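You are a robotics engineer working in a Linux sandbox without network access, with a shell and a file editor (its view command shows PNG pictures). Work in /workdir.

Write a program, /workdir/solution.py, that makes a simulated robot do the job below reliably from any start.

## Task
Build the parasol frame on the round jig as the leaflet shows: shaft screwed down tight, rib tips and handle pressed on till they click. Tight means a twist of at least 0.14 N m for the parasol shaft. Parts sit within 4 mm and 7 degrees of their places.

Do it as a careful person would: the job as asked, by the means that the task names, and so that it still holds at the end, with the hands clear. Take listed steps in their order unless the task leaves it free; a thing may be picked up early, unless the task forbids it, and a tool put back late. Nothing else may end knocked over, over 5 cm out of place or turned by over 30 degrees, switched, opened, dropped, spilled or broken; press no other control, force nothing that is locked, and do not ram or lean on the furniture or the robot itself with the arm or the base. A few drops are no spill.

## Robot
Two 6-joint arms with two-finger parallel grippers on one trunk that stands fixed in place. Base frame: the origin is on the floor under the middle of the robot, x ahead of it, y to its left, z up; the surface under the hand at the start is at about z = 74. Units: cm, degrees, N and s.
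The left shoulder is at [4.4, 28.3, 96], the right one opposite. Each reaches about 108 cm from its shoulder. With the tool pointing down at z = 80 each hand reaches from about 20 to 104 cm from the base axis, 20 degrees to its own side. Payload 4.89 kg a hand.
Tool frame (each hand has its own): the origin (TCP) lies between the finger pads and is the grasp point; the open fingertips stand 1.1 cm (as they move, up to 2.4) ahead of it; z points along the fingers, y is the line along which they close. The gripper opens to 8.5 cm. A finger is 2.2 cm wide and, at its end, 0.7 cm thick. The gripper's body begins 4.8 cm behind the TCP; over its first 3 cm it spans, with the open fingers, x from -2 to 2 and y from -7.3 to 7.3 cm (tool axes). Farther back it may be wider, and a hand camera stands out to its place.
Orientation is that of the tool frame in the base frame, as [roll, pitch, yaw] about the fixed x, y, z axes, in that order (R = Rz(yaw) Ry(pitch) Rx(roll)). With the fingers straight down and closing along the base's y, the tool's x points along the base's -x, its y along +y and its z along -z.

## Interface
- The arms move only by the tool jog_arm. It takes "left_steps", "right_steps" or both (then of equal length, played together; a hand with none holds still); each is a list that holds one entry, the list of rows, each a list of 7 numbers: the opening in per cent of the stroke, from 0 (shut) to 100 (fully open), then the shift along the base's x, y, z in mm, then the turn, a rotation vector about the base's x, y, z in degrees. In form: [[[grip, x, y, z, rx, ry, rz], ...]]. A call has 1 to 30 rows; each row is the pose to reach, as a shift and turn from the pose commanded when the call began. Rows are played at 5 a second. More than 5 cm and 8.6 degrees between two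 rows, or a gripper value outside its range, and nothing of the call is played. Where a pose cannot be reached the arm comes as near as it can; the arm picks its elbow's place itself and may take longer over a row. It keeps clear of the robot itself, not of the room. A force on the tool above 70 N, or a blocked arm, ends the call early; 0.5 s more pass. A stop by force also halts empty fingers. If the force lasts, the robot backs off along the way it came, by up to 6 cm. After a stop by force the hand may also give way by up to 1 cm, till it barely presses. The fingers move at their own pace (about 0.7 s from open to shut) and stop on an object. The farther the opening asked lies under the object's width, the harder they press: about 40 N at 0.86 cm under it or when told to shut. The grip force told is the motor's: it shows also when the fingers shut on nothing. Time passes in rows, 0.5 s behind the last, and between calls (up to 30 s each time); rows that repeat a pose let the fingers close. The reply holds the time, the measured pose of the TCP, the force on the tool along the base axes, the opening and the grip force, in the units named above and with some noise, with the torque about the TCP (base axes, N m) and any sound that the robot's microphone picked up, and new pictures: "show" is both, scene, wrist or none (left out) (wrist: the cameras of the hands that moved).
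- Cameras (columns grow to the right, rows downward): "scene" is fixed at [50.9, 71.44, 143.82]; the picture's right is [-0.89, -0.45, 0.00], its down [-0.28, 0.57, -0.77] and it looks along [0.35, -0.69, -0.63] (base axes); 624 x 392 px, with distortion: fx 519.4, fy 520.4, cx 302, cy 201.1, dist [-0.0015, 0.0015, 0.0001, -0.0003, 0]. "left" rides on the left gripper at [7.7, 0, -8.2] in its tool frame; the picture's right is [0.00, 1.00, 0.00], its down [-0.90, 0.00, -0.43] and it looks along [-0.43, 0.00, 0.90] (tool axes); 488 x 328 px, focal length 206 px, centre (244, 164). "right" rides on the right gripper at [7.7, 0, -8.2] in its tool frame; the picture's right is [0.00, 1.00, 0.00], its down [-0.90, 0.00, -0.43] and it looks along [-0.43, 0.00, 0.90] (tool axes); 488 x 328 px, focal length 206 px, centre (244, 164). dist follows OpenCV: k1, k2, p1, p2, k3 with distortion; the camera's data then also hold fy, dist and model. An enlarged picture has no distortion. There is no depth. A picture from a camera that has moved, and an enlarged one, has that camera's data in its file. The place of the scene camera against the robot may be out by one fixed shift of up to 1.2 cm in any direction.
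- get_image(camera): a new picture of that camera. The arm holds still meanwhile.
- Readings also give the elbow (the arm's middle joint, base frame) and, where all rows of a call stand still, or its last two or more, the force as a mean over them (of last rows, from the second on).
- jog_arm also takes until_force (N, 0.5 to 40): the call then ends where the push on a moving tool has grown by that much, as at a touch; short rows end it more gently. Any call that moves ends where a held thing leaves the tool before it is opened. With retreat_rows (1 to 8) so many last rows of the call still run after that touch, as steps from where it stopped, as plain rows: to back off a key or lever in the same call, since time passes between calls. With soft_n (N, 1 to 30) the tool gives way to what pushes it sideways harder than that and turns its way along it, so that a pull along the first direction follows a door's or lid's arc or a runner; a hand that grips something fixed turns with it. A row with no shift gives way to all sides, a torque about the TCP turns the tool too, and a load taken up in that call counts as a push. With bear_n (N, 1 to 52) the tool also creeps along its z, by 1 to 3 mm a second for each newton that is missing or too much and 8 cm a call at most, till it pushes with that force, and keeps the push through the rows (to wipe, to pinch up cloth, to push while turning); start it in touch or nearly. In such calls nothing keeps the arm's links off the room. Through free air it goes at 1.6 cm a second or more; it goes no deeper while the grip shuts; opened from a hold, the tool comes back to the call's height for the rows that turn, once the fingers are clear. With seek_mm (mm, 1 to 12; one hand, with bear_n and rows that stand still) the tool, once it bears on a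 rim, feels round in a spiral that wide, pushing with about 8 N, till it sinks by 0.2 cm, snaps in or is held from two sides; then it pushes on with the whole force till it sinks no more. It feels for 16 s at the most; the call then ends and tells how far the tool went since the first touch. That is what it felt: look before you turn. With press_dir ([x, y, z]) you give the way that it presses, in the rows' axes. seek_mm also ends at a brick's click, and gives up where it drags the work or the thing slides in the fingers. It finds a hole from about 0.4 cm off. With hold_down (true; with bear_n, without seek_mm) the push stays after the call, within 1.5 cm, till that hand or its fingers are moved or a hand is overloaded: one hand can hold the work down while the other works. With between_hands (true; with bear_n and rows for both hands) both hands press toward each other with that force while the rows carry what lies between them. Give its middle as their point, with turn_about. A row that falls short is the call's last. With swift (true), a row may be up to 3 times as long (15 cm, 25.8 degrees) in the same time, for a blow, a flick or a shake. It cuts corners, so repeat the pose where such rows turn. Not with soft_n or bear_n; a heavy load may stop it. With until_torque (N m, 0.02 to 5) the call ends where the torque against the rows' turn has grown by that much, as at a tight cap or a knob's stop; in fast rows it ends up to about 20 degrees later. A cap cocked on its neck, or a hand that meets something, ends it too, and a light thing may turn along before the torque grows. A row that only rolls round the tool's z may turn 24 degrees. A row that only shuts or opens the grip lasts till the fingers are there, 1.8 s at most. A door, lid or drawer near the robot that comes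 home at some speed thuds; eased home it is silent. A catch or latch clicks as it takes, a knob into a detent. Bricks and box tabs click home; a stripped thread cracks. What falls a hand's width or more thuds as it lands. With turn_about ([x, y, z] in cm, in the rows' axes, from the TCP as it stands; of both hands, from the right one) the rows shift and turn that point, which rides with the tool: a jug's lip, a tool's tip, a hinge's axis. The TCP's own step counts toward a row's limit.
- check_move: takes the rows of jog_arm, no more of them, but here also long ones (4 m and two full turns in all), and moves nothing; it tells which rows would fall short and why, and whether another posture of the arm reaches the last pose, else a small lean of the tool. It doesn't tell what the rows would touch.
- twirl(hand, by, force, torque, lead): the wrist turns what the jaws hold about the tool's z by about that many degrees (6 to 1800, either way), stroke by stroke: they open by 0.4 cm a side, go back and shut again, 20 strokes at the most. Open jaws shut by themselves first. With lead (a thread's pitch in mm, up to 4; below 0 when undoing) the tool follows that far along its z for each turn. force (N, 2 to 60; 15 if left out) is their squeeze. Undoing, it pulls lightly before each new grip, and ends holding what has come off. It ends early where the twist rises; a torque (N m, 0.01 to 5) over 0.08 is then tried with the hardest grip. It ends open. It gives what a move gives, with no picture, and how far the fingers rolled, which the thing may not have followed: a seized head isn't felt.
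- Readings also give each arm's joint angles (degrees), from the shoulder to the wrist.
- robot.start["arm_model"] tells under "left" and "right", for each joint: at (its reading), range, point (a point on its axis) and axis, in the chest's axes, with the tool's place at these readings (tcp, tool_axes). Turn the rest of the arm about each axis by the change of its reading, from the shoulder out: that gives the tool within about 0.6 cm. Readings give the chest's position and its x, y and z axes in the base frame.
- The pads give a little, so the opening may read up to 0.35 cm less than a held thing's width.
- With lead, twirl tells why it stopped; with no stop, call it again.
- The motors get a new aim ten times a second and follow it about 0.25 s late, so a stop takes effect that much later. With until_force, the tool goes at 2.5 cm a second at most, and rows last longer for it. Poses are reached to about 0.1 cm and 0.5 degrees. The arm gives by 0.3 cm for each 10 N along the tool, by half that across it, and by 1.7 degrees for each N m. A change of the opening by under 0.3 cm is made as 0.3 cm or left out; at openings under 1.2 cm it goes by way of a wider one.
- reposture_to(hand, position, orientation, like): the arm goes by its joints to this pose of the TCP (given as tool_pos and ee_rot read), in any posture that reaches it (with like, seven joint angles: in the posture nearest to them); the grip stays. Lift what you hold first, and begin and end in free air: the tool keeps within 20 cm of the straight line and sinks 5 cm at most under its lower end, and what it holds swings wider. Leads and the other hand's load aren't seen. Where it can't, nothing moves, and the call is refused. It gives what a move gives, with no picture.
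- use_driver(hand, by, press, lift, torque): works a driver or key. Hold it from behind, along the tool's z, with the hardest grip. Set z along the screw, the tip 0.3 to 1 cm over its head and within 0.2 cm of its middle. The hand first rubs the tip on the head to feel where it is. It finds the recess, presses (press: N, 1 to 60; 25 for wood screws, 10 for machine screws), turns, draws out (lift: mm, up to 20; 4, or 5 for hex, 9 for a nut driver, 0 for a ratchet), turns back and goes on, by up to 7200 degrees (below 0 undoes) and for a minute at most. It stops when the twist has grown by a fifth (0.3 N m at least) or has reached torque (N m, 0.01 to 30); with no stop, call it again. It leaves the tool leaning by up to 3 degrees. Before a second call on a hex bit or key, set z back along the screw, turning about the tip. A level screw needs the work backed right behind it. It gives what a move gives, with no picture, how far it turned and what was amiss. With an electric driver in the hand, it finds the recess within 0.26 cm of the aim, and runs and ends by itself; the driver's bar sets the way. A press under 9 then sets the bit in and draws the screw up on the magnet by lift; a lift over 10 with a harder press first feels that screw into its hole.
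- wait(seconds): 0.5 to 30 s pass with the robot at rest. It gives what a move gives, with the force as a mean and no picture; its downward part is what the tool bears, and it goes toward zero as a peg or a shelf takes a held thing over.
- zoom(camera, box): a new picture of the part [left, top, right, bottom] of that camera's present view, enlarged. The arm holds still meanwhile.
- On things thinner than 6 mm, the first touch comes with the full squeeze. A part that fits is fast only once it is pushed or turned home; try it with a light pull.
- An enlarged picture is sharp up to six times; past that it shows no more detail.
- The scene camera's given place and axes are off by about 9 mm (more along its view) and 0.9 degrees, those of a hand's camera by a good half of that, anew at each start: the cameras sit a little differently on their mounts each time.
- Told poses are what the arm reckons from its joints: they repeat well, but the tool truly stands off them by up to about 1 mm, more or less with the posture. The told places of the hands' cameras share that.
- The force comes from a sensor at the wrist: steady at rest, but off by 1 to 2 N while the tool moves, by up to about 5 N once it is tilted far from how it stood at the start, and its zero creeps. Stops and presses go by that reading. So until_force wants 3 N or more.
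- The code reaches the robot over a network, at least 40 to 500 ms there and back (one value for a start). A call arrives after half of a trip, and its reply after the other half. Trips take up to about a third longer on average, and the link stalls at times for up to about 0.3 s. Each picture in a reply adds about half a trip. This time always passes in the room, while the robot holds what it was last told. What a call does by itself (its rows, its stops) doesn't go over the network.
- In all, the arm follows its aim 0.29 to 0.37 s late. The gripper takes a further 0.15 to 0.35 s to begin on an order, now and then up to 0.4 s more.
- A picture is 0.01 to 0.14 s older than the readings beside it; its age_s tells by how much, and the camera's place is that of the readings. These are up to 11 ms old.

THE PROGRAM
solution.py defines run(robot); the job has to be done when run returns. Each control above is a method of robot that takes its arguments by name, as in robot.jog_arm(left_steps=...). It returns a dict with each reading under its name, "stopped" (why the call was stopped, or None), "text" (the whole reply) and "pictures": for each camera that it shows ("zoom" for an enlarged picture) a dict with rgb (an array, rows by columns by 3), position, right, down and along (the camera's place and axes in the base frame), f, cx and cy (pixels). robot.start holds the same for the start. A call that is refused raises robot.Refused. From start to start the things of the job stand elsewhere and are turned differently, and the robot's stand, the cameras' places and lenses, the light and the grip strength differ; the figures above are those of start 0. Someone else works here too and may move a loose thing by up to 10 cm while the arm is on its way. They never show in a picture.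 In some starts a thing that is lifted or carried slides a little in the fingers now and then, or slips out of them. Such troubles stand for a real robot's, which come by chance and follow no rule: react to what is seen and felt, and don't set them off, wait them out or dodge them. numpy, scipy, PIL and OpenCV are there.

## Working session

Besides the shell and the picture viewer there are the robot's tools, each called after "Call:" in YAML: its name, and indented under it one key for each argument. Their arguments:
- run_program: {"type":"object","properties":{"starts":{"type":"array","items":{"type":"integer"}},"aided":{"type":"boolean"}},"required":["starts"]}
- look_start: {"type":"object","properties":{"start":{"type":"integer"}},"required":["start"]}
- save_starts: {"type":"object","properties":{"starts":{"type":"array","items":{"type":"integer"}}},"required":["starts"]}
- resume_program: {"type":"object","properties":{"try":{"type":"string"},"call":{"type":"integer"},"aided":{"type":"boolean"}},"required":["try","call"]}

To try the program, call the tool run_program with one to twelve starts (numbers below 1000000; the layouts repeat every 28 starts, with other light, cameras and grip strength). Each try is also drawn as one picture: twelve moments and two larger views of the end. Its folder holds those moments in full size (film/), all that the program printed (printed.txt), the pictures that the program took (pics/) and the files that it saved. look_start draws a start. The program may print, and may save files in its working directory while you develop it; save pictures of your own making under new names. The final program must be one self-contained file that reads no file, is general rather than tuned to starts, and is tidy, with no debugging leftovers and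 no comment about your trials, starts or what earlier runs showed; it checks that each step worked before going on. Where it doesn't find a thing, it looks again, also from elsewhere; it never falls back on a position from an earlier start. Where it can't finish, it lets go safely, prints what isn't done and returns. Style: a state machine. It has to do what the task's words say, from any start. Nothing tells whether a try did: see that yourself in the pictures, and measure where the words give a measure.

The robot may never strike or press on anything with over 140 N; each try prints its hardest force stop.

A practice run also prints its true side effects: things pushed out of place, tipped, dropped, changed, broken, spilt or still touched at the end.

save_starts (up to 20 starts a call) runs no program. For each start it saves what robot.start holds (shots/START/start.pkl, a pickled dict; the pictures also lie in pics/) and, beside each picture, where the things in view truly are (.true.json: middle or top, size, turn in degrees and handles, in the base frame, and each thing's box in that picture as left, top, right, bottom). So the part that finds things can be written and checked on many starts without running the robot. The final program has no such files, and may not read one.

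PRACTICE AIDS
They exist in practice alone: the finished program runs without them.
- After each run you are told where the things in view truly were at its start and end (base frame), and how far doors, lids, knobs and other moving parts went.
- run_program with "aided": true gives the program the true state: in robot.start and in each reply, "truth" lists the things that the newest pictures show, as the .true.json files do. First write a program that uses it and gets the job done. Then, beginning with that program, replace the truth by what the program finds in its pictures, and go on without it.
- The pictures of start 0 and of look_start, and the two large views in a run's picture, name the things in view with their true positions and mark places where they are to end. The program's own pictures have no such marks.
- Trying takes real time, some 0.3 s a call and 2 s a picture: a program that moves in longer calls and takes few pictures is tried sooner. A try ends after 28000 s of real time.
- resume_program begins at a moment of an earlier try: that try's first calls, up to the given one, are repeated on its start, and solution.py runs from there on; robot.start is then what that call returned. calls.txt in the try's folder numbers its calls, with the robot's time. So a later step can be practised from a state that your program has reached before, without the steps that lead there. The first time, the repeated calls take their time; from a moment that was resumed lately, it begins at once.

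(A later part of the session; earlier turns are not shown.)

```bash
cd /workdir && mkdir -p bak/src_06 && cp src/*.py bak/src_06/ && wc -l src/*.py && ls runs | tail -30 && free -m && df -h /workdir | tail -1
```

```text
   212 src/a_geometry.py
    87 src/b_robot_model.py
    49 src/c_colours.py
   170 src/d_parts.py
   204 src/e_vision.py
   189 src/f_finding.py
   287 src/g_motion.py
    85 src/h_survey.py
   186 src/i_planning.py
   335 src/j_handling.py
   321 src/k_job.py
  2125 total
018_start3
018_start4
018_start5
018_start6
018_start7
018_start8
019_start28
019_start29
019_start30
019_start32
019_start33
019_start34
019_start35
019_start36
019_start37
019_start38
019_start39
019_start41
020_start56
020_start57
020_start58
020_start59
020_start60
020_start61
020_start63
020_start64
020_start65
020_start66
020_start67
020_start69
               total        used        free      shared  buff/cache   available
Mem:            3984         209        3870          13          57        3775
Swap:              0           0           0
/dev/vda        252G  1.8G   80G   3% /
```

```bash
cd /workdir && cat src/a_geometry.py src/b_robot_model.py src/c_colours.py | cut -c1-220
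```

```text
"""Builds the parasol frame on its jig. Units: cm, degrees, N; poses are 4x4 matrices in the base frame."""
import itertools
from dataclasses import dataclass, field
from enum import Enum, auto
from functools import cached_property, lru_cache
from operator import itemgetter
from typing import NamedTuple

import cv2
import numpy as np
from numpy.linalg import inv, norm
from scipy.ndimage import map_coordinates, uniform_filter
from scipy.optimize import linear_sum_assignment
from scipy.sparse.csgraph import dijkstra
from scipy.spatial.transform import Rotation


class Trouble(Exception):
    """A step did not work; the message says what was seen or felt."""


# ---------------------------------------------------------------- geometry

X, Y, Z = np.eye(3)


def frame(position=(0, 0, 0), axes=np.eye(3)):
    position, axes = np.asarray(position, float), np.asarray(axes, float)
    pose = np.zeros(np.broadcast_shapes(position.shape[:-1], axes.shape[:-2]) + (4, 4))
    pose[..., :3, :3], pose[..., :3, 3], pose[..., 3, 3] = axes, position, 1
    return pose


def shift(x=0.0, y=0.0, z=0.0):
    return frame((x, y, z))


def turn(axis, degrees):
    return frame(axes=Rotation.from_rotvec(np.multiply.outer(degrees, axis), degrees=True).as_matrix())


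def twist(six):
    """Pose from a shift and a rotation vector."""
    return frame(six[:3], cv2.Rodrigues(np.radians(six[3:6]))[0])


def rotation_vector(axes):
    return Rotation.from_matrix(axes).as_rotvec(degrees=True)


def origin(pose):
    return pose[..., :3, 3]


def heading(vector):
    return np.degrees(np.arctan2(vector[1], vector[0]))


def unit(vectors):
    return vectors / np.maximum(norm(vectors, axis=-1, keepdims=True), 1e-9)


def angle_between(a, b):
    return np.degrees(np.arccos(np.clip((unit(a) * unit(b)).sum(-1), -1, 1)))


def lean(poses):
    """How far a tool or camera points away from straight down."""
    return angle_between(poses[..., :3, 2], -Z)


def apply(pose, points):
    points = np.asarray(points, float)
    if points.ndim == 1:
        return pose[..., :3, :3] @ points + origin(pose)
    return points @ np.swapaxes(pose[..., :3, :3], -1, -2) + pose[..., None, :3, 3]


def difference(target, pose):
    """Shift and rotation vector, in base axes, that lead from pose to target."""
    return origin(target) - origin(pose), rotation_vector(target[..., :3, :3] @ np.swapaxes(pose[..., :3, :3], -1, -2))


def within(pose, other, distance, angle):
    offset, rotation = difference(pose, other)
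    return norm(offset) < distance and norm(rotation) < angle


def about(point, motion):
    """The motion carried out round a point instead of round the origin."""
    return frame(point) @ motion @ frame(-np.asarray(point, float))


class Solid(NamedTuple):
    """A box whose upright edges are rounded outward by `radius`; with no width of its own it is a cylinder."""
    pose: np.ndarray
    half: np.ndarray
    radius: float

    @property
    def extent(self):
        return self.half + [self.radius, self.radius, 0]


def block(xs, ys, zs):
    bounds = np.array([xs, ys, zs], float)
    return Solid(frame(bounds.mean(1)), np.ptp(bounds, axis=1) / 2, 0.0)


def drum(radius, bottom, top):
    return Solid(shift(z=(bottom + top) / 2), np.array([0, 0, (top - bottom) / 2]), radius)


def capsule(a, b, radius):
    """A cylinder that holds all points within `radius` of the line from a to b."""
    axes = Rotation.align_vectors(b - a, Z)[0].as_matrix()
    return Solid(frame((a + b) / 2, axes), np.array([0, 0, norm(b - a) / 2 + radius]), radius)


def beam(a, b, width, height):
    """A bar between two points of the x-z plane."""
    a, b = np.array([a[0], 0, a[1]]), np.array([b[0], 0, b[1]])
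    pose = frame((a + b) / 2) @ turn(Y, -heading((b - a)[[0, 2]]))
    return Solid(pose, np.array([norm(b - a), width, height]) / 2, 0.0)


def moved(pose, solids):
    return [solid._replace(pose=pose @ solid.pose) for solid in solids]


def grown(solids, margin):
    return [Solid(solid.pose, solid.half + margin * Z, solid.radius + margin) for solid in solids]


def corners(xs, ys, zs):
    return np.array(list(itertools.product(xs, ys, zs)), float)


def ring(radius, height, count=48):
    angles = np.arange(count) * 2 * np.pi / count
    return np.stack([radius * np.cos(angles), radius * np.sin(angles), np.full(count, float(height))], 1)


def lathe(*profile, count=48):
    """Convex slices of a turned body, from (radius, height) pairs."""
    return [np.vstack([ring(*a, count), ring(*b, count)]) for a, b in zip(profile, profile[1:])]


def vertices(solid):
    if solid.radius:
        rim = lathe((solid.radius, -solid.half[2]), (solid.radius, solid.half[2]), count=16)[0]
        return apply(solid.pose, rim + np.sign(rim) * solid.half * [1, 1, 0])
    return apply(solid.pose, corners(*zip(-solid.half, solid.half)))


def balls(solids):
    """Rows of (x, y, z, radius) that fill the solids."""
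    rows = []
    for solid in solids:
        radius = solid.extent.min()
        spans = solid.extent - radius
        centres = corners(*(np.linspace(-s, s, int(np.ceil(1.2 * s / radius)) + 1) for s in spans))
        if solid.radius > radius:
            centres = ring(spans[0], 0, int(np.ceil(4 * spans[0] / radius)) + 3)
        rows += [(*centre, radius) for centre in apply(solid.pose, centres)]
        if not solid.radius:
            rows += [(*corner, 0.0) for corner in vertices(solid)]
    return np.array(rows)


def gaps(solids, centres, radii, cap=3.0):
    """Distance from each ball to the nearest solid, `cap` at the most."""
    points = centres.reshape(-1, 3).astype(np.float32)
    radii = np.broadcast_to(radii, centres.shape[:-1]).ravel().astype(np.float32)
    order = np.argsort(points[:, 2] - radii)
    points, radii = points[order], radii[order]
    bottoms = points[:, 2] - radii - cap
    low = np.minimum.accumulate(points - radii[:, None]) - cap
    high = np.maximum.accumulate(points + radii[:, None]) + cap
    nearest = np.full(len(points), cap, np.float32)
    for solid in solids:
        axes, middle = solid.pose[:3, :3].astype(np.float32), origin(solid.pose).astype(np.float32)
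        size = np.abs(axes) @ solid.extent
        n = np.searchsorted(bottoms, np.float32(middle[2] + size[2]))
        if n == 0 or (middle + size < low[n - 1]).any() or (middle - size > high[n - 1]).any():
            continue
        x, y, z = np.abs(axes.T @ (points[:n] - middle).T) - solid.half[:, None].astype(np.float32)
        flat = np.hypot(np.maximum(x, 0), np.maximum(y, 0)) + np.minimum(np.maximum(x, y), 0) - solid.radius
        full = np.hypot(np.maximum(flat, 0), np.maximum(z, 0)) + np.minimum(np.maximum(flat, z), 0)
        nearest[:n] = np.minimum(nearest[:n], full - radii[:n])
    result = np.empty_like(nearest)
    result[order] = nearest
    return result.reshape(centres.shape[:-1])


def hidden(solids, eyes, points, margin=0.0):
    """Whether a solid, grown by `margin`, lies on the line from each eye to its point."""
    eyes, points = np.broadcast_arrays(eyes, points)
    result = np.zeros(points.shape[:-1], bool)
    for solid in solids:
        start = (eyes - origin(solid.pose)) @ solid.pose[:3, :3]
        way = (points - eyes) @ solid.pose[:3, :3] + 1e-9
        middle, spread = -start / way, (solid.extent + margin) / np.abs(way)
        enter, leave = np.maximum((middle - spread).max(-1), 0), np.minimum((middle + spread).min(-1), 1)
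        if solid.radius:
            speed = (way[..., :2] ** 2).sum(-1)
            closest = -(start[..., :2] * way[..., :2]).sum(-1) / speed
            room = closest ** 2 - ((start[..., :2] ** 2).sum(-1) - (solid.radius + margin) ** 2) / speed
            chord = np.sqrt(np.maximum(room, 0))
            enter, leave = np.maximum(enter, closest - chord), np.minimum(leave, closest + chord)
        result |= enter < leave
    return result
# ---------------------------------------------------------------- model of the arms

UPPER_ARM, FOREARM, WRIST_SIDE, WRIST_AHEAD, HAND_LENGTH = 42.5, 39.2, 13.4, 10.0, 24.2
JOINT_LOW = np.array([-100, -50, 7, -62, 14, -171.0])
JOINT_HIGH = np.array([100, 108, 150, 268, 166, 171.0])
JOINT_LEVER = np.array([1.4, 1.4, 0.8, 0.45, 0.42, 0.2])
STROKE = 8.5
DOWN = frame(axes=np.diag([-1.0, 1, -1]))


def shoulder(sign):
    """Where the first two joints meet; `sign` is +1 for the right arm and -1 for the left."""
    return np.array([6.0, -42.0 * sign, 96.0])


def forward(sign, joints):
    """Tool poses, and the links as (end, end, radius), for rows of joint angles."""
    q = np.moveaxis(np.radians(joints), -1, 0)[..., None]
    outward = X * np.cos(q[0]) + Y * np.sin(sign * q[0])
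    inward = sign * np.cross(Z, outward)

    def leaning(angle):
        return outward * np.sin(angle) + Z * np.cos(angle)

    pitch = q[1] + q[2] - q[3] + np.pi / 2
    ahead = leaning(pitch)
    z = leaning(pitch + np.pi / 2) * np.sin(q[4]) + inward * np.cos(q[4])
    x = -ahead * np.cos(q[5]) - np.cross(z, ahead) * np.sin(sign * q[5])
    elbow = shoulder(sign) + UPPER_ARM * leaning(q[1])
    wrist = elbow + FOREARM * leaning(q[1] + q[2])
    knuckle = wrist + WRIST_SIDE * inward
    pose = frame(knuckle + WRIST_AHEAD * ahead + HAND_LENGTH * z, np.stack([x, np.cross(z, x), z], -1))
    return pose, [(shoulder(sign) + 13.8 * inward, elbow + 13.8 * inward, 7.0), (elbow, elbow + 14 * inward, 7.5),
                  (elbow, wrist, 5.2), (wrist - 2 * inward, knuckle, 5.0),
                  (knuckle - 2.2 * ahead, knuckle + WRIST_AHEAD * ahead, 4.8)]


def inverse(sign, poses):
    """Joint angles with the elbow up for tool poses; NaN where a pose is out of reach."""
    x, z = poses[..., :3, 0], poses[..., :3, 2]
    flange = origin(poses) - HAND_LENGTH * z - shoulder(sign)
    with np.errstate(invalid="ignore", divide="ignore"):
        pan = np.arctan2(flange[..., 1], flange[..., 0]) - sign * np.arcsin(WRIST_SIDE / norm(flange[..., :2], axis=-1))
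        outward = np.stack([np.cos(pan), np.sin(pan), 0 * pan], -1)
        across = np.cross(Z, outward)
        ahead = unit(np.cross(z, across))
        wrist = flange - WRIST_AHEAD * ahead
        far, up = (wrist * outward).sum(-1), wrist[..., 2]
        bend = np.arccos((far ** 2 + up ** 2 - UPPER_ARM ** 2 - FOREARM ** 2) / (2 * UPPER_ARM * FOREARM))
        lift = np.arctan2(far, up) - np.arctan2(FOREARM * np.sin(bend), UPPER_ARM + FOREARM * np.cos(bend))
        pitch = lift + bend + np.pi / 2 - np.arctan2((ahead * outward).sum(-1), ahead[..., 2])
        swing = np.arccos(sign * (z * across).sum(-1))
        roll = sign * np.arctan2(-(x * np.cross(z, ahead)).sum(-1), -(x * ahead).sum(-1))
        joints = np.degrees(np.stack([sign * pan, lift, bend, pitch, swing, roll], -1))
        allowed = ((joints > JOINT_LOW) & (joints < JOINT_HIGH)).all(-1, keepdims=True)
    return np.where(allowed, joints, np.nan)


def strain(joints):
    """Cost of a posture, rising toward the ends of the joints' ranges; infinite out of reach."""
    room = np.minimum(joints - JOINT_LOW, JOINT_HIGH - joints)
    cost = (np.maximum(1 - room / [20, 20, 32, 25, 35, 15], 0) ** 2) @ [3, 3, 6, 3, 3, 3]
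    return np.nan_to_num(cost, nan=np.inf)


def fingertip(width):
    """How far the fingertips stand ahead of the TCP at an opening."""
    return np.sqrt(5.75 ** 2 - (width / 2 - 0.55) ** 2) - 3.35


def hand_solids(width):
    """The hand in the tool frame; the first two solids are the pads."""
    tip, face = fingertip(width), width / 2
    finger = [block((-1.1, 1.1), (face, face + 0.7), (tip - 3.75, tip)),
              block((-0.75, 0.75), (face + 0.4, face + 1.3), (tip - 3.75, tip - 0.6)),
              block((-1.95, 1.95), (face + 0.3, face + 3.1), (tip - 6.2, tip - 3.75)),
              block((-1.6, 1.6), (3.0, 6.3 + face / 4.25), (-9.0, -4.8))]
    body = [block((-2, 2), (-4.2, 4.2), (-10, -4.8)), drum(4.0, -31.0, -8.5), block((-5.5, -3), (-1.7, 1.7), (-12, -8)),
            beam((3.5, -12.0), (9.6, -9.0), 3.0, 2.4)]
    return [half for solid in finger for half in (solid, *moved(turn(Z, 180), [solid]))] + body


@lru_cache(maxsize=None)
def hand_balls(width):
    """Balls that fill the hand, with a margin round all but the fingers' ends."""
    solids = hand_solids(width)
    return np.vstack([balls(solids[:4]), balls(solids[4:]) + [0, 0, 0, 0.45]])
# ---------------------------------------------------------------- colours
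# Each function tells, from 0 to 1, how well balanced (r, g, b) values fit a material.

TABLE_COLOUR = np.array([98.0, 115.0, 89.0])


def ramp(value, zero, one):
    return np.clip((value - zero) / (one - zero), 0, 1)


def red(r, g, b):
    return ramp(r / np.maximum(g, b), 1.2, 1.6) * ramp((r - g) / np.maximum(r - b, 1), 0.62, 0.8)


def blue(r, g, b):
    return ramp(b / r, 1.2, 1.6) * ramp(b / g, 1.0, 1.2)


def green(r, g, b):
    return ramp(g / r, 1.03, 1.11) * ramp(b / g, 0.91, 0.84)


def wood(r, g, b):
    return ramp(r / g, 1.03, 1.17) * ramp(b / g, 0.92, 0.82) * ramp(b / g, 0.35, 0.5) * (1 - red(r, g, b))


def brass(r, g, b):
    return ramp(b / g, 0.55, 0.42) * ramp(r / g, 1.7, 1.45) * ramp(g, 20, 35)


def steel(r, g, b):
    return ramp(b / g, 0.82, 0.9) * ramp(np.abs(r / g - 1), 0.2, 0.12) * ramp(g, 35, 55)


def mirror(r, g, b):
    """Polished steel, seen from above. From the side it shows what is round it, and only contrast tells its edges."""
    return steel(r, g, b)


def paper(r, g, b):
    return ramp(r / g, 0.92, 0.98) * ramp(b / g, 0.8, 0.88) * ramp(g, 35, 55)


def black(r, g, b):
    return ramp(g, 105, 75) * ramp((b + 20) / (np.maximum(r, g) + 20), 0.82, 0.9) * ramp(b / r, 1.55, 1.3)


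def likeness(material, colours):
    return material(*np.moveaxis(colours + 3, -1, 0))
```

```bash
cd /workdir && cat src/d_parts.py src/e_vision.py
```

```text
# ---------------------------------------------------------------- models of the things

ROUND = 15
PAD_MIDDLE = ((0, 1.1, 0), (0, 0.7, 0.3), (0, 0.33, 0.8))
PAD_SIDES = tuple((side * aside, depth, cost) for side in (-1, 1)
                  for aside, depth, cost in ((0.55, 0.5, 1.2), (0.35, 0.24, 1.5), (0.6, 0.16, 2.0), (0.85, 0.22, 3.0)))
PAD_EDGE = ((0, 0.16, 2.0), (-0.98, 0.11, 3.0), (0.98, 0.11, 3.0))


class Station(NamedTuple):
    """A place to grip: the pads close along its y, and the untilted tool points along its -z.

    `pad_points` tell where it may lie on the pads, as (aside from their middle line, behind their ends, cost).
    """
    pose: np.ndarray
    width: float
    cost: float = 0.0
    squeeze: float = 1.0
    tilts: range = range(-180, 180, 10)
    pad_points: tuple = PAD_MIDDLE + PAD_SIDES


@dataclass(eq=False)
class Kind:
    """Solids for keeping clear, and convex pieces by material for seeing.

    A part's origin lies at the end that goes in first, and it is fitted along its -z. It looks the same after a turn
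    of `symmetry` about z, and much the same after any of the `lookalikes`. On a flat top it can rest with any of the
    `leanings` about x. Once fitted, it may still shift along and turn about its axes by `wobble`.
    A holder's first solid is its flat top, and its `berths` are the poses of the parts that it is made to hold.
    """
    name: str
    solids: list
    shapes: dict
    stations: list = field(default_factory=list)
    berths: dict = field(default_factory=dict)
    symmetry: int = ROUND
    lookalikes: tuple = ()
    leanings: tuple = (0,)
    wobble: tuple = (0.02, 0.02, 0.02, 0, 0, 0)
    detail: int = 90

    @cached_property
    def balls(self):
        return balls(self.solids)

    @cached_property
    def points(self):
        return np.vstack([piece for pieces in self.shapes.values() for piece in pieces])

    @cached_property
    def middle(self):
        return (self.points.min(0) + self.points.max(0)) / 2

    @cached_property
    def radius(self):
        return norm(self.points - self.middle, axis=1).max()

    @cached_property
    def spins(self):
        return turn(Z, np.arange(0, 360, self.symmetry))

    def spun_like(self, pose, other):
        """Of the poses that are the same for this kind, the one nearest to another."""
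        poses = pose @ self.spins
        return poses[norm(difference(poses, other)[1], axis=1).argmin()]

    def rests(self, leaning, step):
        """Poses in which it rests with its middle over the origin, turned in steps about the vertical."""
        pose = turn(X, leaning)
        x, y, _ = apply(pose, self.middle)
        pose = shift(-x, -y, -apply(pose, self.points)[:, 2].min() if leaning else 0) @ pose
        return turn(Z, np.arange(0, 360 if leaning % 180 else self.symmetry, step)) @ pose


def either_way(*stations):
    return [station._replace(pose=station.pose @ turn(Z, angle)) for station in stations for angle in (0, 180)]


def wooden(name, solids, **more):
    return Kind(name, solids, {wood: [vertices(solid) for solid in solids]}, **more)


CROWN_RIM = np.array([(r * np.cos(a), r * np.sin(a), z) for r in (2.0, 2.6) for z in (2.8, 3.37)
                      for a in np.linspace(0.28 / r, np.pi / 3 - 0.28 / r, 7)])
CROWN = Kind("crown", [drum(0.8, 0, 1.8), drum(2.6, 1.8, 3.4), drum(0.3, 3.4, 5.6)],
             {red: lathe((2.6, 1.82), (2.6, 2.8)) + list(apply(turn(Z, 60 * np.arange(6)), CROWN_RIM))
              + [apply(turn(Z, 30), lathe((0.8, 0.03), (0.8, 1.9), count=6)[0])]},
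             [Station(shift(z=2.6) @ turn(Z, angle), 5.2) for angle in (10, 30, 50)],
             symmetry=60, lookalikes=tuple(turn(Z, np.arange(6, 60, 6))), leanings=(0, 43, 136),
             wobble=(0.05, 0.05, 0.03, 0.4, 0.4, 2), detail=160)

RIB_PIN = np.array([1.68, 3.85])
RIB_LINE = np.array([(1.42, 4.675), (3.6, 4.675), (8.1, 5.2), (13.0, 6.57), (17.15, 8.25)]) - RIB_PIN
RIB_END = shift(RIB_LINE[-1, 0], 0, RIB_LINE[-1, 1]) @ turn(Y, 68) @ shift(z=0.1)
RIB_CHORD = beam(RIB_LINE[0], RIB_LINE[-1], 0, 0).pose
SPIGOT = 1.33


def rib_point(radius):
    return shift(radius - RIB_PIN[0], 0, np.interp(radius - RIB_PIN[0], *RIB_LINE.T))


RIB_SIDES = [Station(rib_point(radius), 0.4, cost) for radius, cost in ((4.6, 0.3), (6.5, 0), (9, 0.4), (14, 3))]
RIB_EDGES = [Station(rib_point(radius) @ turn(Y, -slope) @ turn(X, 90), 0.52, cost, pad_points=PAD_MIDDLE + PAD_EDGE)
             for radius, slope, cost in ((15, 22, 4), (12, 16, 5), (9.5, 16, 6), (6.5, 7, 7), (4.2, 7, 7))]
RIB = Kind("rib", [beam(a, b, 0.4, 0.55) for a, b in zip(RIB_LINE, RIB_LINE[1:])] + [drum(0.2, 0, 0.6)]
           + moved(RIB_END, [drum(0.17, 0, SPIGOT)]),
           {black: [np.vstack([corners([x], (-0.2, 0.2), (z - 0.275, z + 0.275)) for x, z in ends])
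                    for ends in zip(RIB_LINE, RIB_LINE[1:])]},
           either_way(*RIB_SIDES, *RIB_EDGES),
           symmetry=360, leanings=(90, -90), wobble=(0.12, 0.08, 0.03, 1, 0.3, 1.5), detail=130)
KEEPER = Kind("keeper disc", [drum(2.4, 0, 0.9)], {steel: lathe((2.38, 0.84), (2.38, 0.9))}, [Station(shift(z=0.55), 4.8)])
SHAFT = Kind("shaft", [drum(1.0, 0, 4), drum(0.5, 4, 15)],
             {brass: lathe((1.0, 0), (1.0, 4)), mirror: lathe((0.5, 4), (0.5, 15))},
             [Station(shift(z=height), 1.0, cost) for height, cost in ((6, 0), (9.5, 0.2), (13.5, 0.5))],
             leanings=(0, 91), wobble=(0.08, 0.08, 0.05, 0.8, 0.8, 0))
RUNNER = Kind("runner", [drum(0.85, 0, 2.2), drum(1.2, 2.2, 3.2)],
              {red: lathe((0.85, 0), (0.83, 2.1), (1.16, 2.4), (1.16, 3.2))}, [Station(shift(z=2.8), 2.35)],
              leanings=(0, 82.6, 180))
HANDLE = Kind("handle", [drum(1.35, 0, 2.7), drum(1.5, 2.7, 5.5)],
              {red: [np.vstack(lathe((1.2, 0), (1.28, 0.15), (1.47, 3.6), (1.47, 4.9), (1.2, 5.5)))]},
              [Station(shift(z=4.2), 2.95)], leanings=(0, 86.8, 180))
TIP = Kind("rib tip", [drum(0.5, 0, 2.55)],
           {red: [np.vstack(lathe((0.43, 0), (0.48, 0.08), (0.45, 1.3), (0.4, 1.68))),
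                  np.vstack(lathe((0.4, 1.68), (0.5, 2.0), (0.49, 2.2), (0.41, 2.4), (0.2, 2.55)))]},
           [Station(shift(z=1.45), 1.0)] + either_way(Station(shift(z=1.275) @ turn(X, 90), 2.55, 0.5, 0.28, range(1))),
           lookalikes=(shift(z=2.55) @ turn(Y, 180),), leanings=(89.4,))

FORKS = turn(Z, 30 + 60 * np.arange(6))
FORK_SPAN = (10.78, 11.52)
FORK_PIECES = [corners(FORK_SPAN, (-0.88, 0.88), (1.2, 5.6))] + [
    np.vstack([corners(FORK_SPAN, (0.25 * s, 0.88 * s), (5.6, 6.25)), corners(FORK_SPAN, (0.62 * s, 0.88 * s), [6.9])])
    for s in (-1, 1)]
JIG = Kind("jig", [drum(13.5, 0, 1.2), drum(1.7, 1.2, 3.4)]
           + [solid for fork in FORKS for solid in moved(fork, [block(FORK_SPAN, (-0.88, 0.88), (1.2, 6.9))])],
           {blue: lathe((1.7, 1.2), (1.7, 3.4)) + [apply(fork, piece) for fork in FORKS for piece in FORK_PIECES],
            wood: lathe((13.5, 0), (13.5, 1.2), count=120)}, symmetry=60, detail=200)
RACK = wooden("rack", [block((-7.66, 4.69), (-9.2, 9.2), (0, 0.6)), block((-6.92, -6.1), (-9.15, 9.15), (0, 2.8)),
                       block((3.1, 3.9), (-9.15, 9.15), (0, 4.7))],
              berths={RIB: [shift(-8.19, 3.1 * (k - 2.5), 1.37) for k in range(6)]}, symmetry=360)
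STAND = wooden("stand", [block((-7.96, 7.96), (-3, 3), (0, 2.66))],
               berths={SHAFT: [shift(x, 0, 0.4) for x in (-4.9, 4.9)]}, symmetry=180)
TRAY = wooden("tray", [block((-2.15, 2.15), (-9.96, 9.96), (0, 0.8)), block((-0.83, 0.83), (-9.5, 9.5), (0.8, 1.2))],
              symmetry=180)
SHEET = shift(z=0.57) @ turn(Y, 30)
LEAFLET = Kind("leaflet", [block((-0.3, 17), (-21, 21), (0, 0.6))] + moved(SHEET, [block((-0.1, 6), (-21.2, 21.2), (0, 30))]),
               {paper: [apply(SHEET, corners((0, 0.2), (-21, 21), (0, 29.7))), corners((0, 15), (-21, 21), (0, 0.4))]},
               symmetry=360, detail=160)


def carried(kind, pose):
    """The balls that fill a thing in a pose."""
    return np.column_stack([apply(pose, kind.balls[:, :3]), kind.balls[:, 3]])


@dataclass(eq=False)
class Thing:
    """A `stray` thing does not rest on a flat top or in a holder, but lies on or against others."""
    kind: Kind
    pose: np.ndarray
    stray: bool = False

    @property
    def solids(self):
        return moved(self.pose, self.kind.solids)

    @property
    def middle(self):
        return apply(self.pose, self.kind.middle)
# ---------------------------------------------------------------- matching models to pictures


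@dataclass
class Lens:
    """Corrections for one hand camera: of its pose, its focal length and its colours."""
    mount: np.ndarray = field(default_factory=frame)
    scale: float = 1.0
    gain: np.ndarray = field(default_factory=lambda: np.ones(3))

    def balance(self, rgb):
        """Sets the gain by a picture whose greenest part is the table."""
        colours = cv2.blur(rgb.astype(np.float32), (9, 9)).reshape(-1, 3)
        greenness = colours[:, 1] / (colours[:, 0] + colours[:, 2] + 30)
        self.gain = TABLE_COLOUR / np.median(colours[greenness > np.percentile(greenness, 80)], axis=0)


class View:
    """A picture, its camera, and the solids of the robot as it stood."""

    def __init__(self, picture, lens, robot):
        self.picture, self.lens, self.robot, self.raw = picture, lens, robot, picture["rgb"]
        axes = np.column_stack([picture[name] for name in ("right", "down", "along")])
        self.told = frame(picture["position"], Rotation.from_matrix(axes).as_matrix())
        self.told_focal, self.centre = picture["f"], np.array([picture["cx"], picture["cy"]]) - 0.5
        self.maps = {}

    @property
    def pose(self):
        return self.told @ self.lens.mount

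    @property
    def focal(self):
        return self.told_focal * self.lens.scale

    @cached_property
    def rgb(self):
        return cv2.GaussianBlur((self.raw * self.lens.gain).astype(np.float32), (0, 0), 0.6)

    @cached_property
    def open(self):
        """Mask of the pixels that do not show the robot."""
        mask = np.ones(self.raw.shape[:2], np.uint8)
        for solid in self.robot:
            points = vertices(solid)
            ahead = apply(inv(self.pose), points)[:, 2] > 1.5
            if ahead.mean() > 0.5:
                cv2.fillConvexPoly(mask, cv2.convexHull(self.pixels(points[ahead]).astype(np.int32)), 0)
        return mask

    def without(self, solids):
        """The same view with more solids masked out."""
        return View(self.picture, self.lens, self.robot + solids)

    def pixels(self, points):
        local = apply(inv(self.pose), points)
        return self.centre + self.focal * local[..., :2] / np.maximum(local[..., 2:], 0.5)

    def grain(self, points):
        """The size of a pixel at these points."""
        return norm(points - origin(self.pose), axis=-1) / self.focal

    def within(self, pixels):
        return ((pixels > 4) & (pixels < np.array(self.raw.shape[1::-1]) - 5)).all(-1)

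    def shows(self, material, points):
        """Likeness to a material where points fall in the picture; NaN where they are out of view."""
        if material not in self.maps:
            values = np.where(self.open, likeness(material, self.rgb), np.nan)
            self.maps[material] = np.pad(values, 1, constant_values=np.nan)
        values = self.maps[material]
        pixels = np.clip(self.pixels(points) + 1.5, 0, np.array(values.shape[::-1]) - 1).astype(int)
        return values[pixels[..., 1], pixels[..., 0]]


def outline(pieces, pose, view, count):
    """Points on the outline of convex pieces, and the unit directions in which the outline faces there."""
    pieces = [apply(pose, piece) for piece in pieces]
    hulls = []
    for piece in pieces:
        pixels = view.pixels(piece)
        order = cv2.convexHull(pixels.astype(np.float32), returnPoints=False)[:, 0]
        sides = np.roll(pixels[order], -1, 0) - pixels[order]
        hulls.append((piece[order], np.roll(piece[order], -1, 0), pixels[order], sides[:, ::-1] * [1, -1]))
    starts, ends, _, outward = map(np.concatenate, zip(*hulls))
    along = np.r_[0, np.cumsum(norm(outward, axis=1) + 1e-6)]
    samples = count * min(len(pieces), 3)
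    places = np.interp((np.arange(samples) + 0.5) / samples * along[-1], along, np.arange(len(along)))
    side = places.astype(int)
    points = starts[side] + (places - side)[:, None] * (ends - starts)[side]
    outward = unit(outward[side])
    beyond = view.pixels(points) + 1.5 * outward
    free = np.all([(beyond @ normals.T > (normals * pixels).sum(1)).any(1) for _, _, pixels, normals in hulls], 0)
    facing = unit(np.cross(points - origin(view.pose), (ends - starts)[side]))
    facing *= np.sign(((facing @ view.pose[:3, :2]) * outward).sum(1))[:, None]
    return points[free], facing[free]


def find_edges(view, material, points, facing, reach):
    """How far outward of each outline point the material ends, in cm; NaN where no such edge is within reach."""
    pixels = view.pixels(points)
    way = 100 * (view.pixels(points + 0.01 * facing) - pixels)
    step = max(0.5 / np.median(norm(way, axis=1)), reach / 30)
    count = int(np.ceil(reach / step))
    offsets = step * np.arange(-count - 9, count + 10)
    grid = (pixels[:, None] + offsets[:, None] * way[:, None]).astype(np.float32)
    colours = cv2.remap(view.rgb, grid[..., 0], grid[..., 1], cv2.INTER_LINEAR, borderMode=cv2.BORDER_REPLICATE)
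    at, rows = np.arange(9, len(offsets) - 9), np.arange(len(points))
    contrast = norm(colours[:, at + 2] - colours[:, at - 2], axis=2)
    if material is mirror:
        ending = ramp(contrast, 3, 13)
    else:
        alike = likeness(material, colours)
        faint = ramp(contrast, 70, 30) if material is black else ramp(contrast, 150, 80)
        beyond = np.minimum(alike[:, at + 4], alike[:, at + 9]) * faint
        ending = np.maximum(alike[:, at - 3], alike[:, at - 6]) * (1 - beyond)
    best = (ending * (contrast + 10) * (1 - 0.5 * np.abs(offsets[at]) / (count * step))).argmax(1)
    window = colours[rows[:, None], at[best, None] + np.arange(-6, 7)]
    inner, outer = window[:, :2].mean(1, keepdims=True), window[:, -2:].mean(1, keepdims=True)
    share = ((window - outer) * (inner - outer)).sum(2) / (((inner - outer) ** 2).sum(2) + 1e-6)
    found = offsets[at[best]] + step * (np.clip(share, -0.2, 1.2).sum(1) - 6.5)
    return np.where(ending[rows, best] > 0.4, found, np.nan)


@dataclass(eq=False)
class Guess:
    """A pose to be refined. `slack` is how far it may shift along and turn about the axes of `pivot`."""
    kind: Kind
    pose: np.ndarray
    slack: tuple
    pivot: np.ndarray = None
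    around: list = field(default_factory=list)
    support: float = 0.0
    seen: float = 0.0

    def __post_init__(self):
        if self.pivot is None:
            self.pivot = frame(apply(self.pose, self.kind.middle))
        if self.kind.symmetry == ROUND:
            self.slack = self.slack * np.r_[1, 1, 1, 1 - (self.pose[:3, 2] @ self.pivot[:3, :3]) ** 2]

    @property
    def rating(self):
        return self.support * min(self.seen, 1)

    def edges(self, view, drift, reach):
        """Visible outline points, their directions and distances to edges, and the visible share of the outline."""
        found, total = [(np.zeros((0, 3)), np.zeros((0, 3)), np.zeros(0))], 1e-6
        eye = origin(view.pose)
        for material, pieces in self.kind.shapes.items():
            points, facing = outline(pieces, frame(drift) @ self.pose, view, self.kind.detail)
            total += len(points)
            toward = unit(eye - points)
            visible = view.within(view.pixels(points))
            if visible.any():
                visible &= ~hidden(self.around, eye, points + 0.3 * toward)
                visible &= ~hidden(view.robot, eye - 4 * toward, points - (15 if material is black else 0) * toward, 0.05)
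            if visible.any():
                points, facing = points[visible], facing[visible]
                found.append((points, facing, find_edges(view, material, points, facing, reach)))
        points, facing, offsets = map(np.concatenate, zip(*found))
        return points, facing, offsets, len(points) / total


def leverage(pivot, points, facing):
    """How far outline points move outward for each cm and degree of motion in the pivot's axes."""
    return np.hstack([facing @ pivot[:3, :3], np.radians(np.cross(points - origin(pivot), facing) @ pivot[:3, :3])])


def refine(guesses, views, reach, drift=0.05, lens=None):
    """Moves the guesses till their outlines meet the edges in the views, and rates how well they do.

    Each camera may stand off its told place by about `drift`. If a lens is given, it is corrected as well.
    """
    slack = np.r_[np.ravel([guess.slack for guess in guesses]), [drift] * 3 * len(views), [0.6] * 6, 0.01] + 1e-5
    state, first_view = np.zeros(len(slack)), 6 * len(guesses)
    for span in np.geomspace(reach, min(reach, 0.15), 4 if reach > 0.3 else 2):
        blocks = []
        for (i, guess), (j, view) in itertools.product(enumerate(guesses), enumerate(views)):
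            place = slice(first_view + 3 * j, first_view + 3 * j + 3)
            points, facing, offsets, seen = guess.edges(view, state[place], span)
            points, facing, found = points[offsets == offsets], facing[offsets == offsets], offsets[offsets == offsets]
            rows = np.zeros((len(found), len(slack)))
            rows[:, 6 * i:6 * i + 6], rows[:, place] = leverage(guess.pivot, points, facing), facing
            if lens:
                rows[:, -7:-1] = -leverage(view.pose, points, facing)
                rows[:, -1] = -(facing @ view.pose[:3, 2]) * apply(inv(view.pose), points)[:, 2]
            blocks.append((rows, found, view.grain(points), np.full(len(found), seen / max(len(offsets), 1)),
                           np.full(len(found), i), [(i, seen)]))
        rows, offsets, blur, shares, owners, seen = map(np.concatenate, zip(*blocks))
        step, noise = np.zeros(len(slack)), 0.025 + 0.4 * blur
        for spread in span / np.array([2, 3, 5, 8, 12]):
            weights = 30 * shares / noise ** 2 / (1 + ((offsets - rows @ step) / np.maximum(spread, noise)) ** 2) ** 1.5
            step = np.linalg.solve(rows.T * weights @ rows + np.diag(slack ** -2.0),
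                                   rows.T @ (weights * offsets) - state / slack ** 2)
        state += step
        met = shares * ramp(np.abs(offsets - rows @ step) / noise, 4, 0.5)
        for i, guess in enumerate(guesses):
            motion = guess.pivot @ twist(step[6 * i:6 * i + 6]) @ inv(guess.pivot)
            guess.pose, guess.pivot = motion @ guess.pose, motion @ guess.pivot
            guess.seen = seen[seen[:, 0] == i, 1].sum()
            guess.support = met[owners == i].sum() / max(guess.seen, 0.12)
        if lens:
            lens.mount, lens.scale = lens.mount @ twist(step[-7:-1]), lens.scale * (1 + step[-1])
```

```bash
cd /workdir && cat src/f_finding.py src/h_survey.py
```

```text
# ---------------------------------------------------------------- finding things on the table

GRID = 0.25
BERTHED = (0.3, 0.3, 0.06, 0.5, 0.5, 1)
RESTING = (1.0, 1.0, 0.06, 0.3, 0.3, 15)
HELD_FAST = (0.03, 0.08, 0.04, 0.5, 0.7, 0.5)
SLID = (0.4, 0.1, 0.4, 0.7, 6, 0.7)
ASKEW = (1.0, 1.0, 1.0, 15, 15, 15)


def lattice(low, high, level, step):
    xs, ys = np.meshgrid(np.arange(low[0], high[0], step), np.arange(low[1], high[1], step), indexing="ij")
    return np.stack([xs, ys, np.full(xs.shape, float(level))], -1)


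def fuse(material, views, points):
    """Mean likeness of points to a material; near and steep views count most."""
    total, weight = 0, 1e-12
    for view in views:
        values, rays = view.shows(material, points), origin(view.pose) - points
        trust = np.isfinite(values) * np.abs(rays[..., 2]) / (rays ** 2).sum(-1) ** 2
        total, weight = total + trust * np.nan_to_num(values), weight + trust
    return (total / weight).astype(np.float32)


def table_corners(views, level):
    """The near right and the far left corner of the green top."""
    points = lattice((10, -110), (160, 110), level, 0.5)
    mask = cv2.morphologyEx((fuse(green, views, points) > 0.5).astype(np.uint8), cv2.MORPH_OPEN, np.ones((5, 5)))
    count, labels, sizes, _ = cv2.connectedComponentsWithStats(mask)
    if count < 2:
        raise Trouble("the table is not in sight")
    top = np.isin(labels, 1 + np.flatnonzero(sizes[1:, 4] > 0.3 * sizes[1:, 4].max()))
    rows, columns = (np.flatnonzero(sums > 0.25 * sums.max()) for sums in (top.sum(1), top.sum(0)))
    return points[rows[0], columns[0]], points[rows[-1], columns[-1]]


def stencil(pieces):
    """Weights that tell the footprint of convex pieces from a band round it."""
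    half = int(max(np.abs(piece[:, :2]).max() for piece in pieces) / GRID) + 5
    inside = np.zeros((2 * half + 1,) * 2, np.uint8)
    for piece in pieces:
        cv2.fillConvexPoly(inside, cv2.convexHull(np.rint(half + piece[:, 1::-1] / GRID).astype(np.int32)), 1)
    band = cv2.dilate(inside, cv2.getStructuringElement(cv2.MORPH_ELLIPSE, (7, 7))) - inside
    return (inside / inside.sum() - band / band.sum()).astype(np.float32)


def match(kind, pose, slack, views, around, drift=0.06):
    """The guess that fits the views best near a pose or near one of its lookalikes."""
    def fit(start):
        guess = Guess(kind, start, slack, around=around)
        if views:
            refine([guess], views, np.clip(0.12 * kind.radius, 0.6, 3), drift)
        return guess

    first = fit(pose)
    others = [fit(first.pose @ lookalike) for lookalike in kind.lookalikes if first.rating > 0.25]
    best = max([first] + others, key=lambda guess: guess.rating)
    best.pose = kind.spun_like(best.pose, pose)
    return best


def distinct(kind, scores, poses, most):
    """The best scored poses that differ from each other."""
    kept, centred = [], frame(kind.middle)
    for i in np.argsort(scores)[::-1]:
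        if scores[i] < 0.15 or len(kept) == most:
            break
        if not any(within(kind.spun_like(poses[i], other) @ centred, other @ centred, 1.2, 25) for other in kept):
            kept.append(poses[i])
    return kept


class Search:
    """Looks for things in a set of views. Each find is added to `things`, which are not found twice."""

    def __init__(self, views, table, things, drift=0.06):
        self.views, self.corners, self.things, self.drift = views, table, things, drift
        self.table = lattice(*table, table[0][2], GRID)
        self.maps = {}

    @property
    def solids(self):
        return [solid for thing in self.things for solid in thing.solids]

    def floor(self):
        """The table's points, raised to the tops of the holders on it."""
        points = self.table.copy()
        for top in (thing.solids[0] for thing in self.things if not thing.kind.stations):
            points[gaps([top], self.table + 0.3 * Z, 0) < 0, 2] = origin(top.pose)[2] + top.half[2]
        return points

    def chart(self, kind, material, floor, height):
        """Likeness to a material at a height over the floor, without what known things account for."""
        points = floor + height * Z
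        if not kind.stations:
            return fuse(material, self.views, points) * (floor[..., 2] == self.table[..., 2])
        if (material, height) not in self.maps:
            self.maps[material, height] = fuse(material, self.views, points)
        alike = [solid for thing in self.things if material in thing.kind.shapes for solid in thing.solids]
        return self.maps[material, height] * (gaps(alike, points, 0.3) > 0)

    def sightings(self, kind):
        """Resting poses whose footprints stand out in the charts."""
        floor, rated = self.floor(), []
        for leaning in kind.leanings:
            rests = kind.rests(leaning, min(ROUND, np.degrees(0.45 / min(kind.radius, 8))))
            charts = {material: self.chart(kind, material, floor, min(apply(rests[0], np.vstack(pieces))[:, 2].mean(), 2.5))
                      for material, pieces in kind.shapes.items()}
            for rest in rests:
                score = sum(cv2.filter2D(charts[material], -1, stencil([apply(rest, piece) for piece in pieces]))
                            for material, pieces in kind.shapes.items())
                rated.append((score.max(), frame(floor.reshape(-1, 3)[score.argmax()]) @ rest))
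        return distinct(kind, *zip(*rated), 6 + 2 * len(kind.leanings))

    def strays(self, kind, spot, step=0.25, count=40000):
        """Poses in any attitude round a spot that fill space of the kind's colours in which nothing known stands."""
        low, high = np.clip([spot - 19, spot + 19], *self.corners)
        points = np.stack([lattice(low, high + step, low[2] + height, step) for height in np.arange(0, 11, step)])
        space = np.array([np.max([fuse(material, self.views, layer) for material in kind.shapes], 0) for layer in points])
        space[space > 0.2] *= gaps(self.solids, points[space > 0.2], 0.15) > 0
        seeds = points[space - uniform_filter(space, int((2 * np.ptp(kind.points, axis=0).min() + 1) / step)) > 0.35]
        if not len(seeds):
            return []
        random, reach = np.random.default_rng(0), np.ptp(kind.points, axis=0) / 2 + 1
        probes = random.uniform(-reach, reach, (20000, 3))
        outside = gaps(kind.solids, probes + kind.middle, 0)
        inner, band = probes[outside < -0.08][:50], probes[np.abs(outside - 0.6) < 0.2][:50]

        def score(poses):
            within, around = (map_coordinates(space, (apply(poses, each) - low).T[[2, 0, 1]] / step, order=1).T.mean(-1)
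                              for each in (inner, band))
            return within - around

        poses = frame(random.choice(seeds, count), Rotation.random(count, random).as_matrix())
        poses = poses @ frame(-random.choice(inner, count))
        poses = poses[angle_between(poses[:, :3, 2], Z) < max(kind.leanings) + 60]
        poses = poses[np.argsort(np.concatenate([score(some) for some in np.array_split(poses, 10)]))[-200:]]
        for spread in np.geomspace(0.5, 0.05, 20):
            shifts, turns = random.normal(0, spread, (2, 40, 3)) * np.linspace(0, 1, 40)[:, None]
            trials = poses[:, None] @ frame(shifts * reach / 2, Rotation.from_rotvec(turns * reach / reach.max() / 1.5).as_matrix())
            poses = trials[np.arange(len(poses)), score(trials).argmax(1)]
        return distinct(kind, score(poses), poses @ frame(-kind.middle), 8)

    def berths(self, kind):
        """Poses in the holders' berths that no known thing takes up."""
        poses = [thing.pose @ berth for thing in self.things for berth in thing.kind.berths.get(kind, [])]
        return [pose for pose in poses if all(norm(origin(pose) - origin(thing.pose)) > 1 for thing in self.things)]

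    def test(self, kind, pose, slack):
        """Refines a pose in the views that show it largest."""
        middle = apply(pose, kind.middle)
        views = [view for view in self.views if np.isfinite(view.shows(green, apply(pose, kind.points))).mean() > 0.4]
        views.sort(key=lambda view: view.grain(middle))
        coarsest = max([kind.radius / 60] + [1.5 * view.grain(middle) for view in views[:2]])
        views = [view for view in views if view.grain(middle) < coarsest][:4 + int(kind.radius / 4)]
        return match(kind, pose, slack, views, self.solids, self.drift)

    def has_room(self, guess):
        """Whether a guess lies on the table and outside of the known things."""
        centres = carried(guess.kind, guess.pose)[:, :3]
        on_table = (centres[:, 0] < self.table[-1, -1, 0] - 1) & (centres[:, 1] > self.table[0, 0, 1] + 1)
        return (on_table & (gaps(guess.around, centres, 0) > 0)).mean() > 0.85

    def astray(self, kind, seats, spot):
        """Guesses in the seats and round a spot, made with all that might be taken for the kind masked out."""
        alike = grown([solid for thing in self.things if thing.kind in (kind, LEAFLET) for solid in thing.solids], 0.1)
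        search = Search([view.without(alike) for view in self.views], self.corners, self.things)
        guesses = [search.test(kind, pose, ASKEW) for pose in search.strays(kind, spot)]
        return [self.test(kind, pose, ASKEW) for pose in seats] + list(filter(self.has_room, guesses))

    def right_way_round(self, rib):
        """A rib's bar looks the same end for end; the bright spigot tells how it lies."""
        poses = rib @ RIB_CHORD @ turn(Z, [0, 180]) @ inv(RIB_CHORD)
        return poses[fuse(steel, self.views, apply(poses @ RIB_END, np.outer([0.3, 0.6, 0.9], Z))).sum(1).argmax()]

    def find(self, kind, seats=(), spot=None):
        """The best supported thing of a kind, or None. If one was lost at a spot, it need not lie flat."""
        berthed = [guess for pose in self.berths(kind) if (guess := self.test(kind, pose, BERTHED)).rating > 0.4]
        resting = berthed or [guess for pose in self.sightings(kind)
                              if (guess := self.test(kind, pose, RESTING)).rating > 0.52 and self.has_room(guess)]
        need, astray = max([0.52] + [guess.rating + 0.06 for guess in resting]), []
        if spot is not None and not berthed and need < 0.92:
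            astray = [guess for guess in self.astray(kind, seats, spot) if guess.rating > need]
        if not resting + astray:
            return None
        pose = max(resting + astray, key=lambda guess: guess.rating).pose
        self.things.append(Thing(kind, self.right_way_round(pose) if kind is RIB and not berthed else pose, bool(astray)))
        return self.things[-1]
# ---------------------------------------------------------------- getting to know the workplace

TABLE_HEIGHT = 74.0
TALLEST_THING = 27.0
CALIBRATION_AIMS = [(-18, 0, 0), (-14, 28, 0), (-14, -28, 0), (-20, 0, 0), (-5, 30, 0), (-5, -30, 0), (-18, 0, 0)]
INVENTORY = {LEAFLET: 1, RACK: 1, STAND: 1, TRAY: 1, CROWN: 1, HANDLE: 1, RUNNER: 1, SHAFT: 1, KEEPER: 1, TIP: 6, RIB: 6}


def novelty(cameras, used):
    """How far camera poses are from the most alike of those used before, in cm and degrees."""
    return np.min([norm(origin(cameras) - origin(pose), axis=-1) + angle_between(cameras[..., :3, 2], pose[:3, 2])
                   + 0.3 * angle_between(cameras[..., :3, 0], pose[:3, 0]) for pose in used] or [0], axis=0)


def furnish(cell, views, level):
    """Takes the table's place from the views. It stands in a corner, with a door frame before it in the right wall."""
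    (front, right, _), (back, _, _) = cell.table = table_corners(views, level)
    cell.furniture = [block((0, 200), (-200, 200), (0, level)), block((back, 200), (-200, 200), (0, 250)),
                      block((0, 200), (-200, right), (0, 250)), block((0, front - 6), (-200, right + 3), (0, 250))]


def unexplored(cell):
    """A stand-in for whatever may be on the table."""
    near, far = cell.table
    return Thing(Kind("unknown", [block(*zip(near, far + TALLEST_THING * Z))], {}), frame())


def orient(cell, spread):
    """Finds the table and the jig from places that vary by `spread`, and calibrates both hand cameras on the jig."""
    overview = [arm.first_view for arm in cell.arms]
    for arm in cell.arms:
        arm.opening = 1.5
        arm.travel(frame([68, -20 * arm.sign, 114] + spread * cell.random.uniform([-1, -1, 0], 1)) @ DOWN)
        overview.append(arm.picture())
        arm.lens.balance(overview[-1].raw)
    furnish(cell, overview, TABLE_HEIGHT)
    jig = Search(overview, cell.table, [], drift=0.6).find(JIG)
    if jig is None:
        raise Trouble("the jig is not in sight")
    cell.things, guesses = [unexplored(cell)], []
    for arm in cell.arms:
        arm.other.park()
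        views = []
        for aim in CALIBRATION_AIMS:
            used = [view.pose for view in views]
            arm.face(jig.middle, (38, 44, 52), lambda cameras: (lean(cameras) / 40) ** 2 - novelty(cameras, used) / 20, aim)
            views.append(arm.picture(apply(jig.pose, JIG.points)))
        guesses.append(Guess(JIG, jig.pose, (2, 2, 0.3, 0, 0, 5)))
        for reach in (1.2, 0.3):
            refine(guesses[-1:], views, reach, lens=arm.lens)
        if guesses[-1].support < 0.6:
            raise Trouble(f"the {arm.side} camera's pictures of the jig do not agree")
    offset, rotation = difference(guesses[1].pose, guesses[0].pose)
    jig.pose = about(jig.middle, twist(np.r_[offset, rotation] / 2)) @ guesses[0].pose
    return jig


def survey(cell, jig, fixed, earlier, seats, spot):
    """Looks over the whole table, from other camera poses than the `earlier` ones, and finds the loose things anew.

    If a part for one of the `seats` was lost at a `spot`, that is looked at more closely. Returns the camera poses.
    """
    known = [thing for thing in cell.things if thing.kind in INVENTORY]
    (_, right, level), (_, left, _) = cell.table
    patches = [shift(jig.middle[0], y, level) for y in np.linspace(left - 22, right + 16, 9)]
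    patches += [] if spot is None else list(frame(np.clip(spot + ring(4, 0, 4), *cell.table) + 3 * Z))
    views, used = [], []
    for patch in sorted(patches, key=lambda patch: -patch[1, 3]):
        arm = cell.left if patch[1, 3] > jig.middle[1] else cell.right
        arm.other.park()
        arm.face(origin(patch), (36, 42, 48),
                 lambda cameras: ((lean(cameras) - 28) / 13) ** 2 + cameras[..., 2, 3] / 20
                 - novelty(cameras, earlier + used) / 30)
        views += [arm.picture(), arm.picture(apply(patch, ring(13, 0)))]
        used.append(views[-1].pose)
    furnish(cell, views, origin(jig.pose)[2])
    search = Search(views, cell.table, [jig] + fixed)
    for kind, count in INVENTORY.items():
        for _ in range(count - sum(thing.kind is kind for thing in fixed)):
            poses = [seat.pose for seat in seats if seat.kind is kind]
            if not search.find(kind, poses, spot if poses else None):
                search.things += [thing for thing in known if thing.kind is kind and not kind.stations]
                break
    cell.things = search.things
    return used
```

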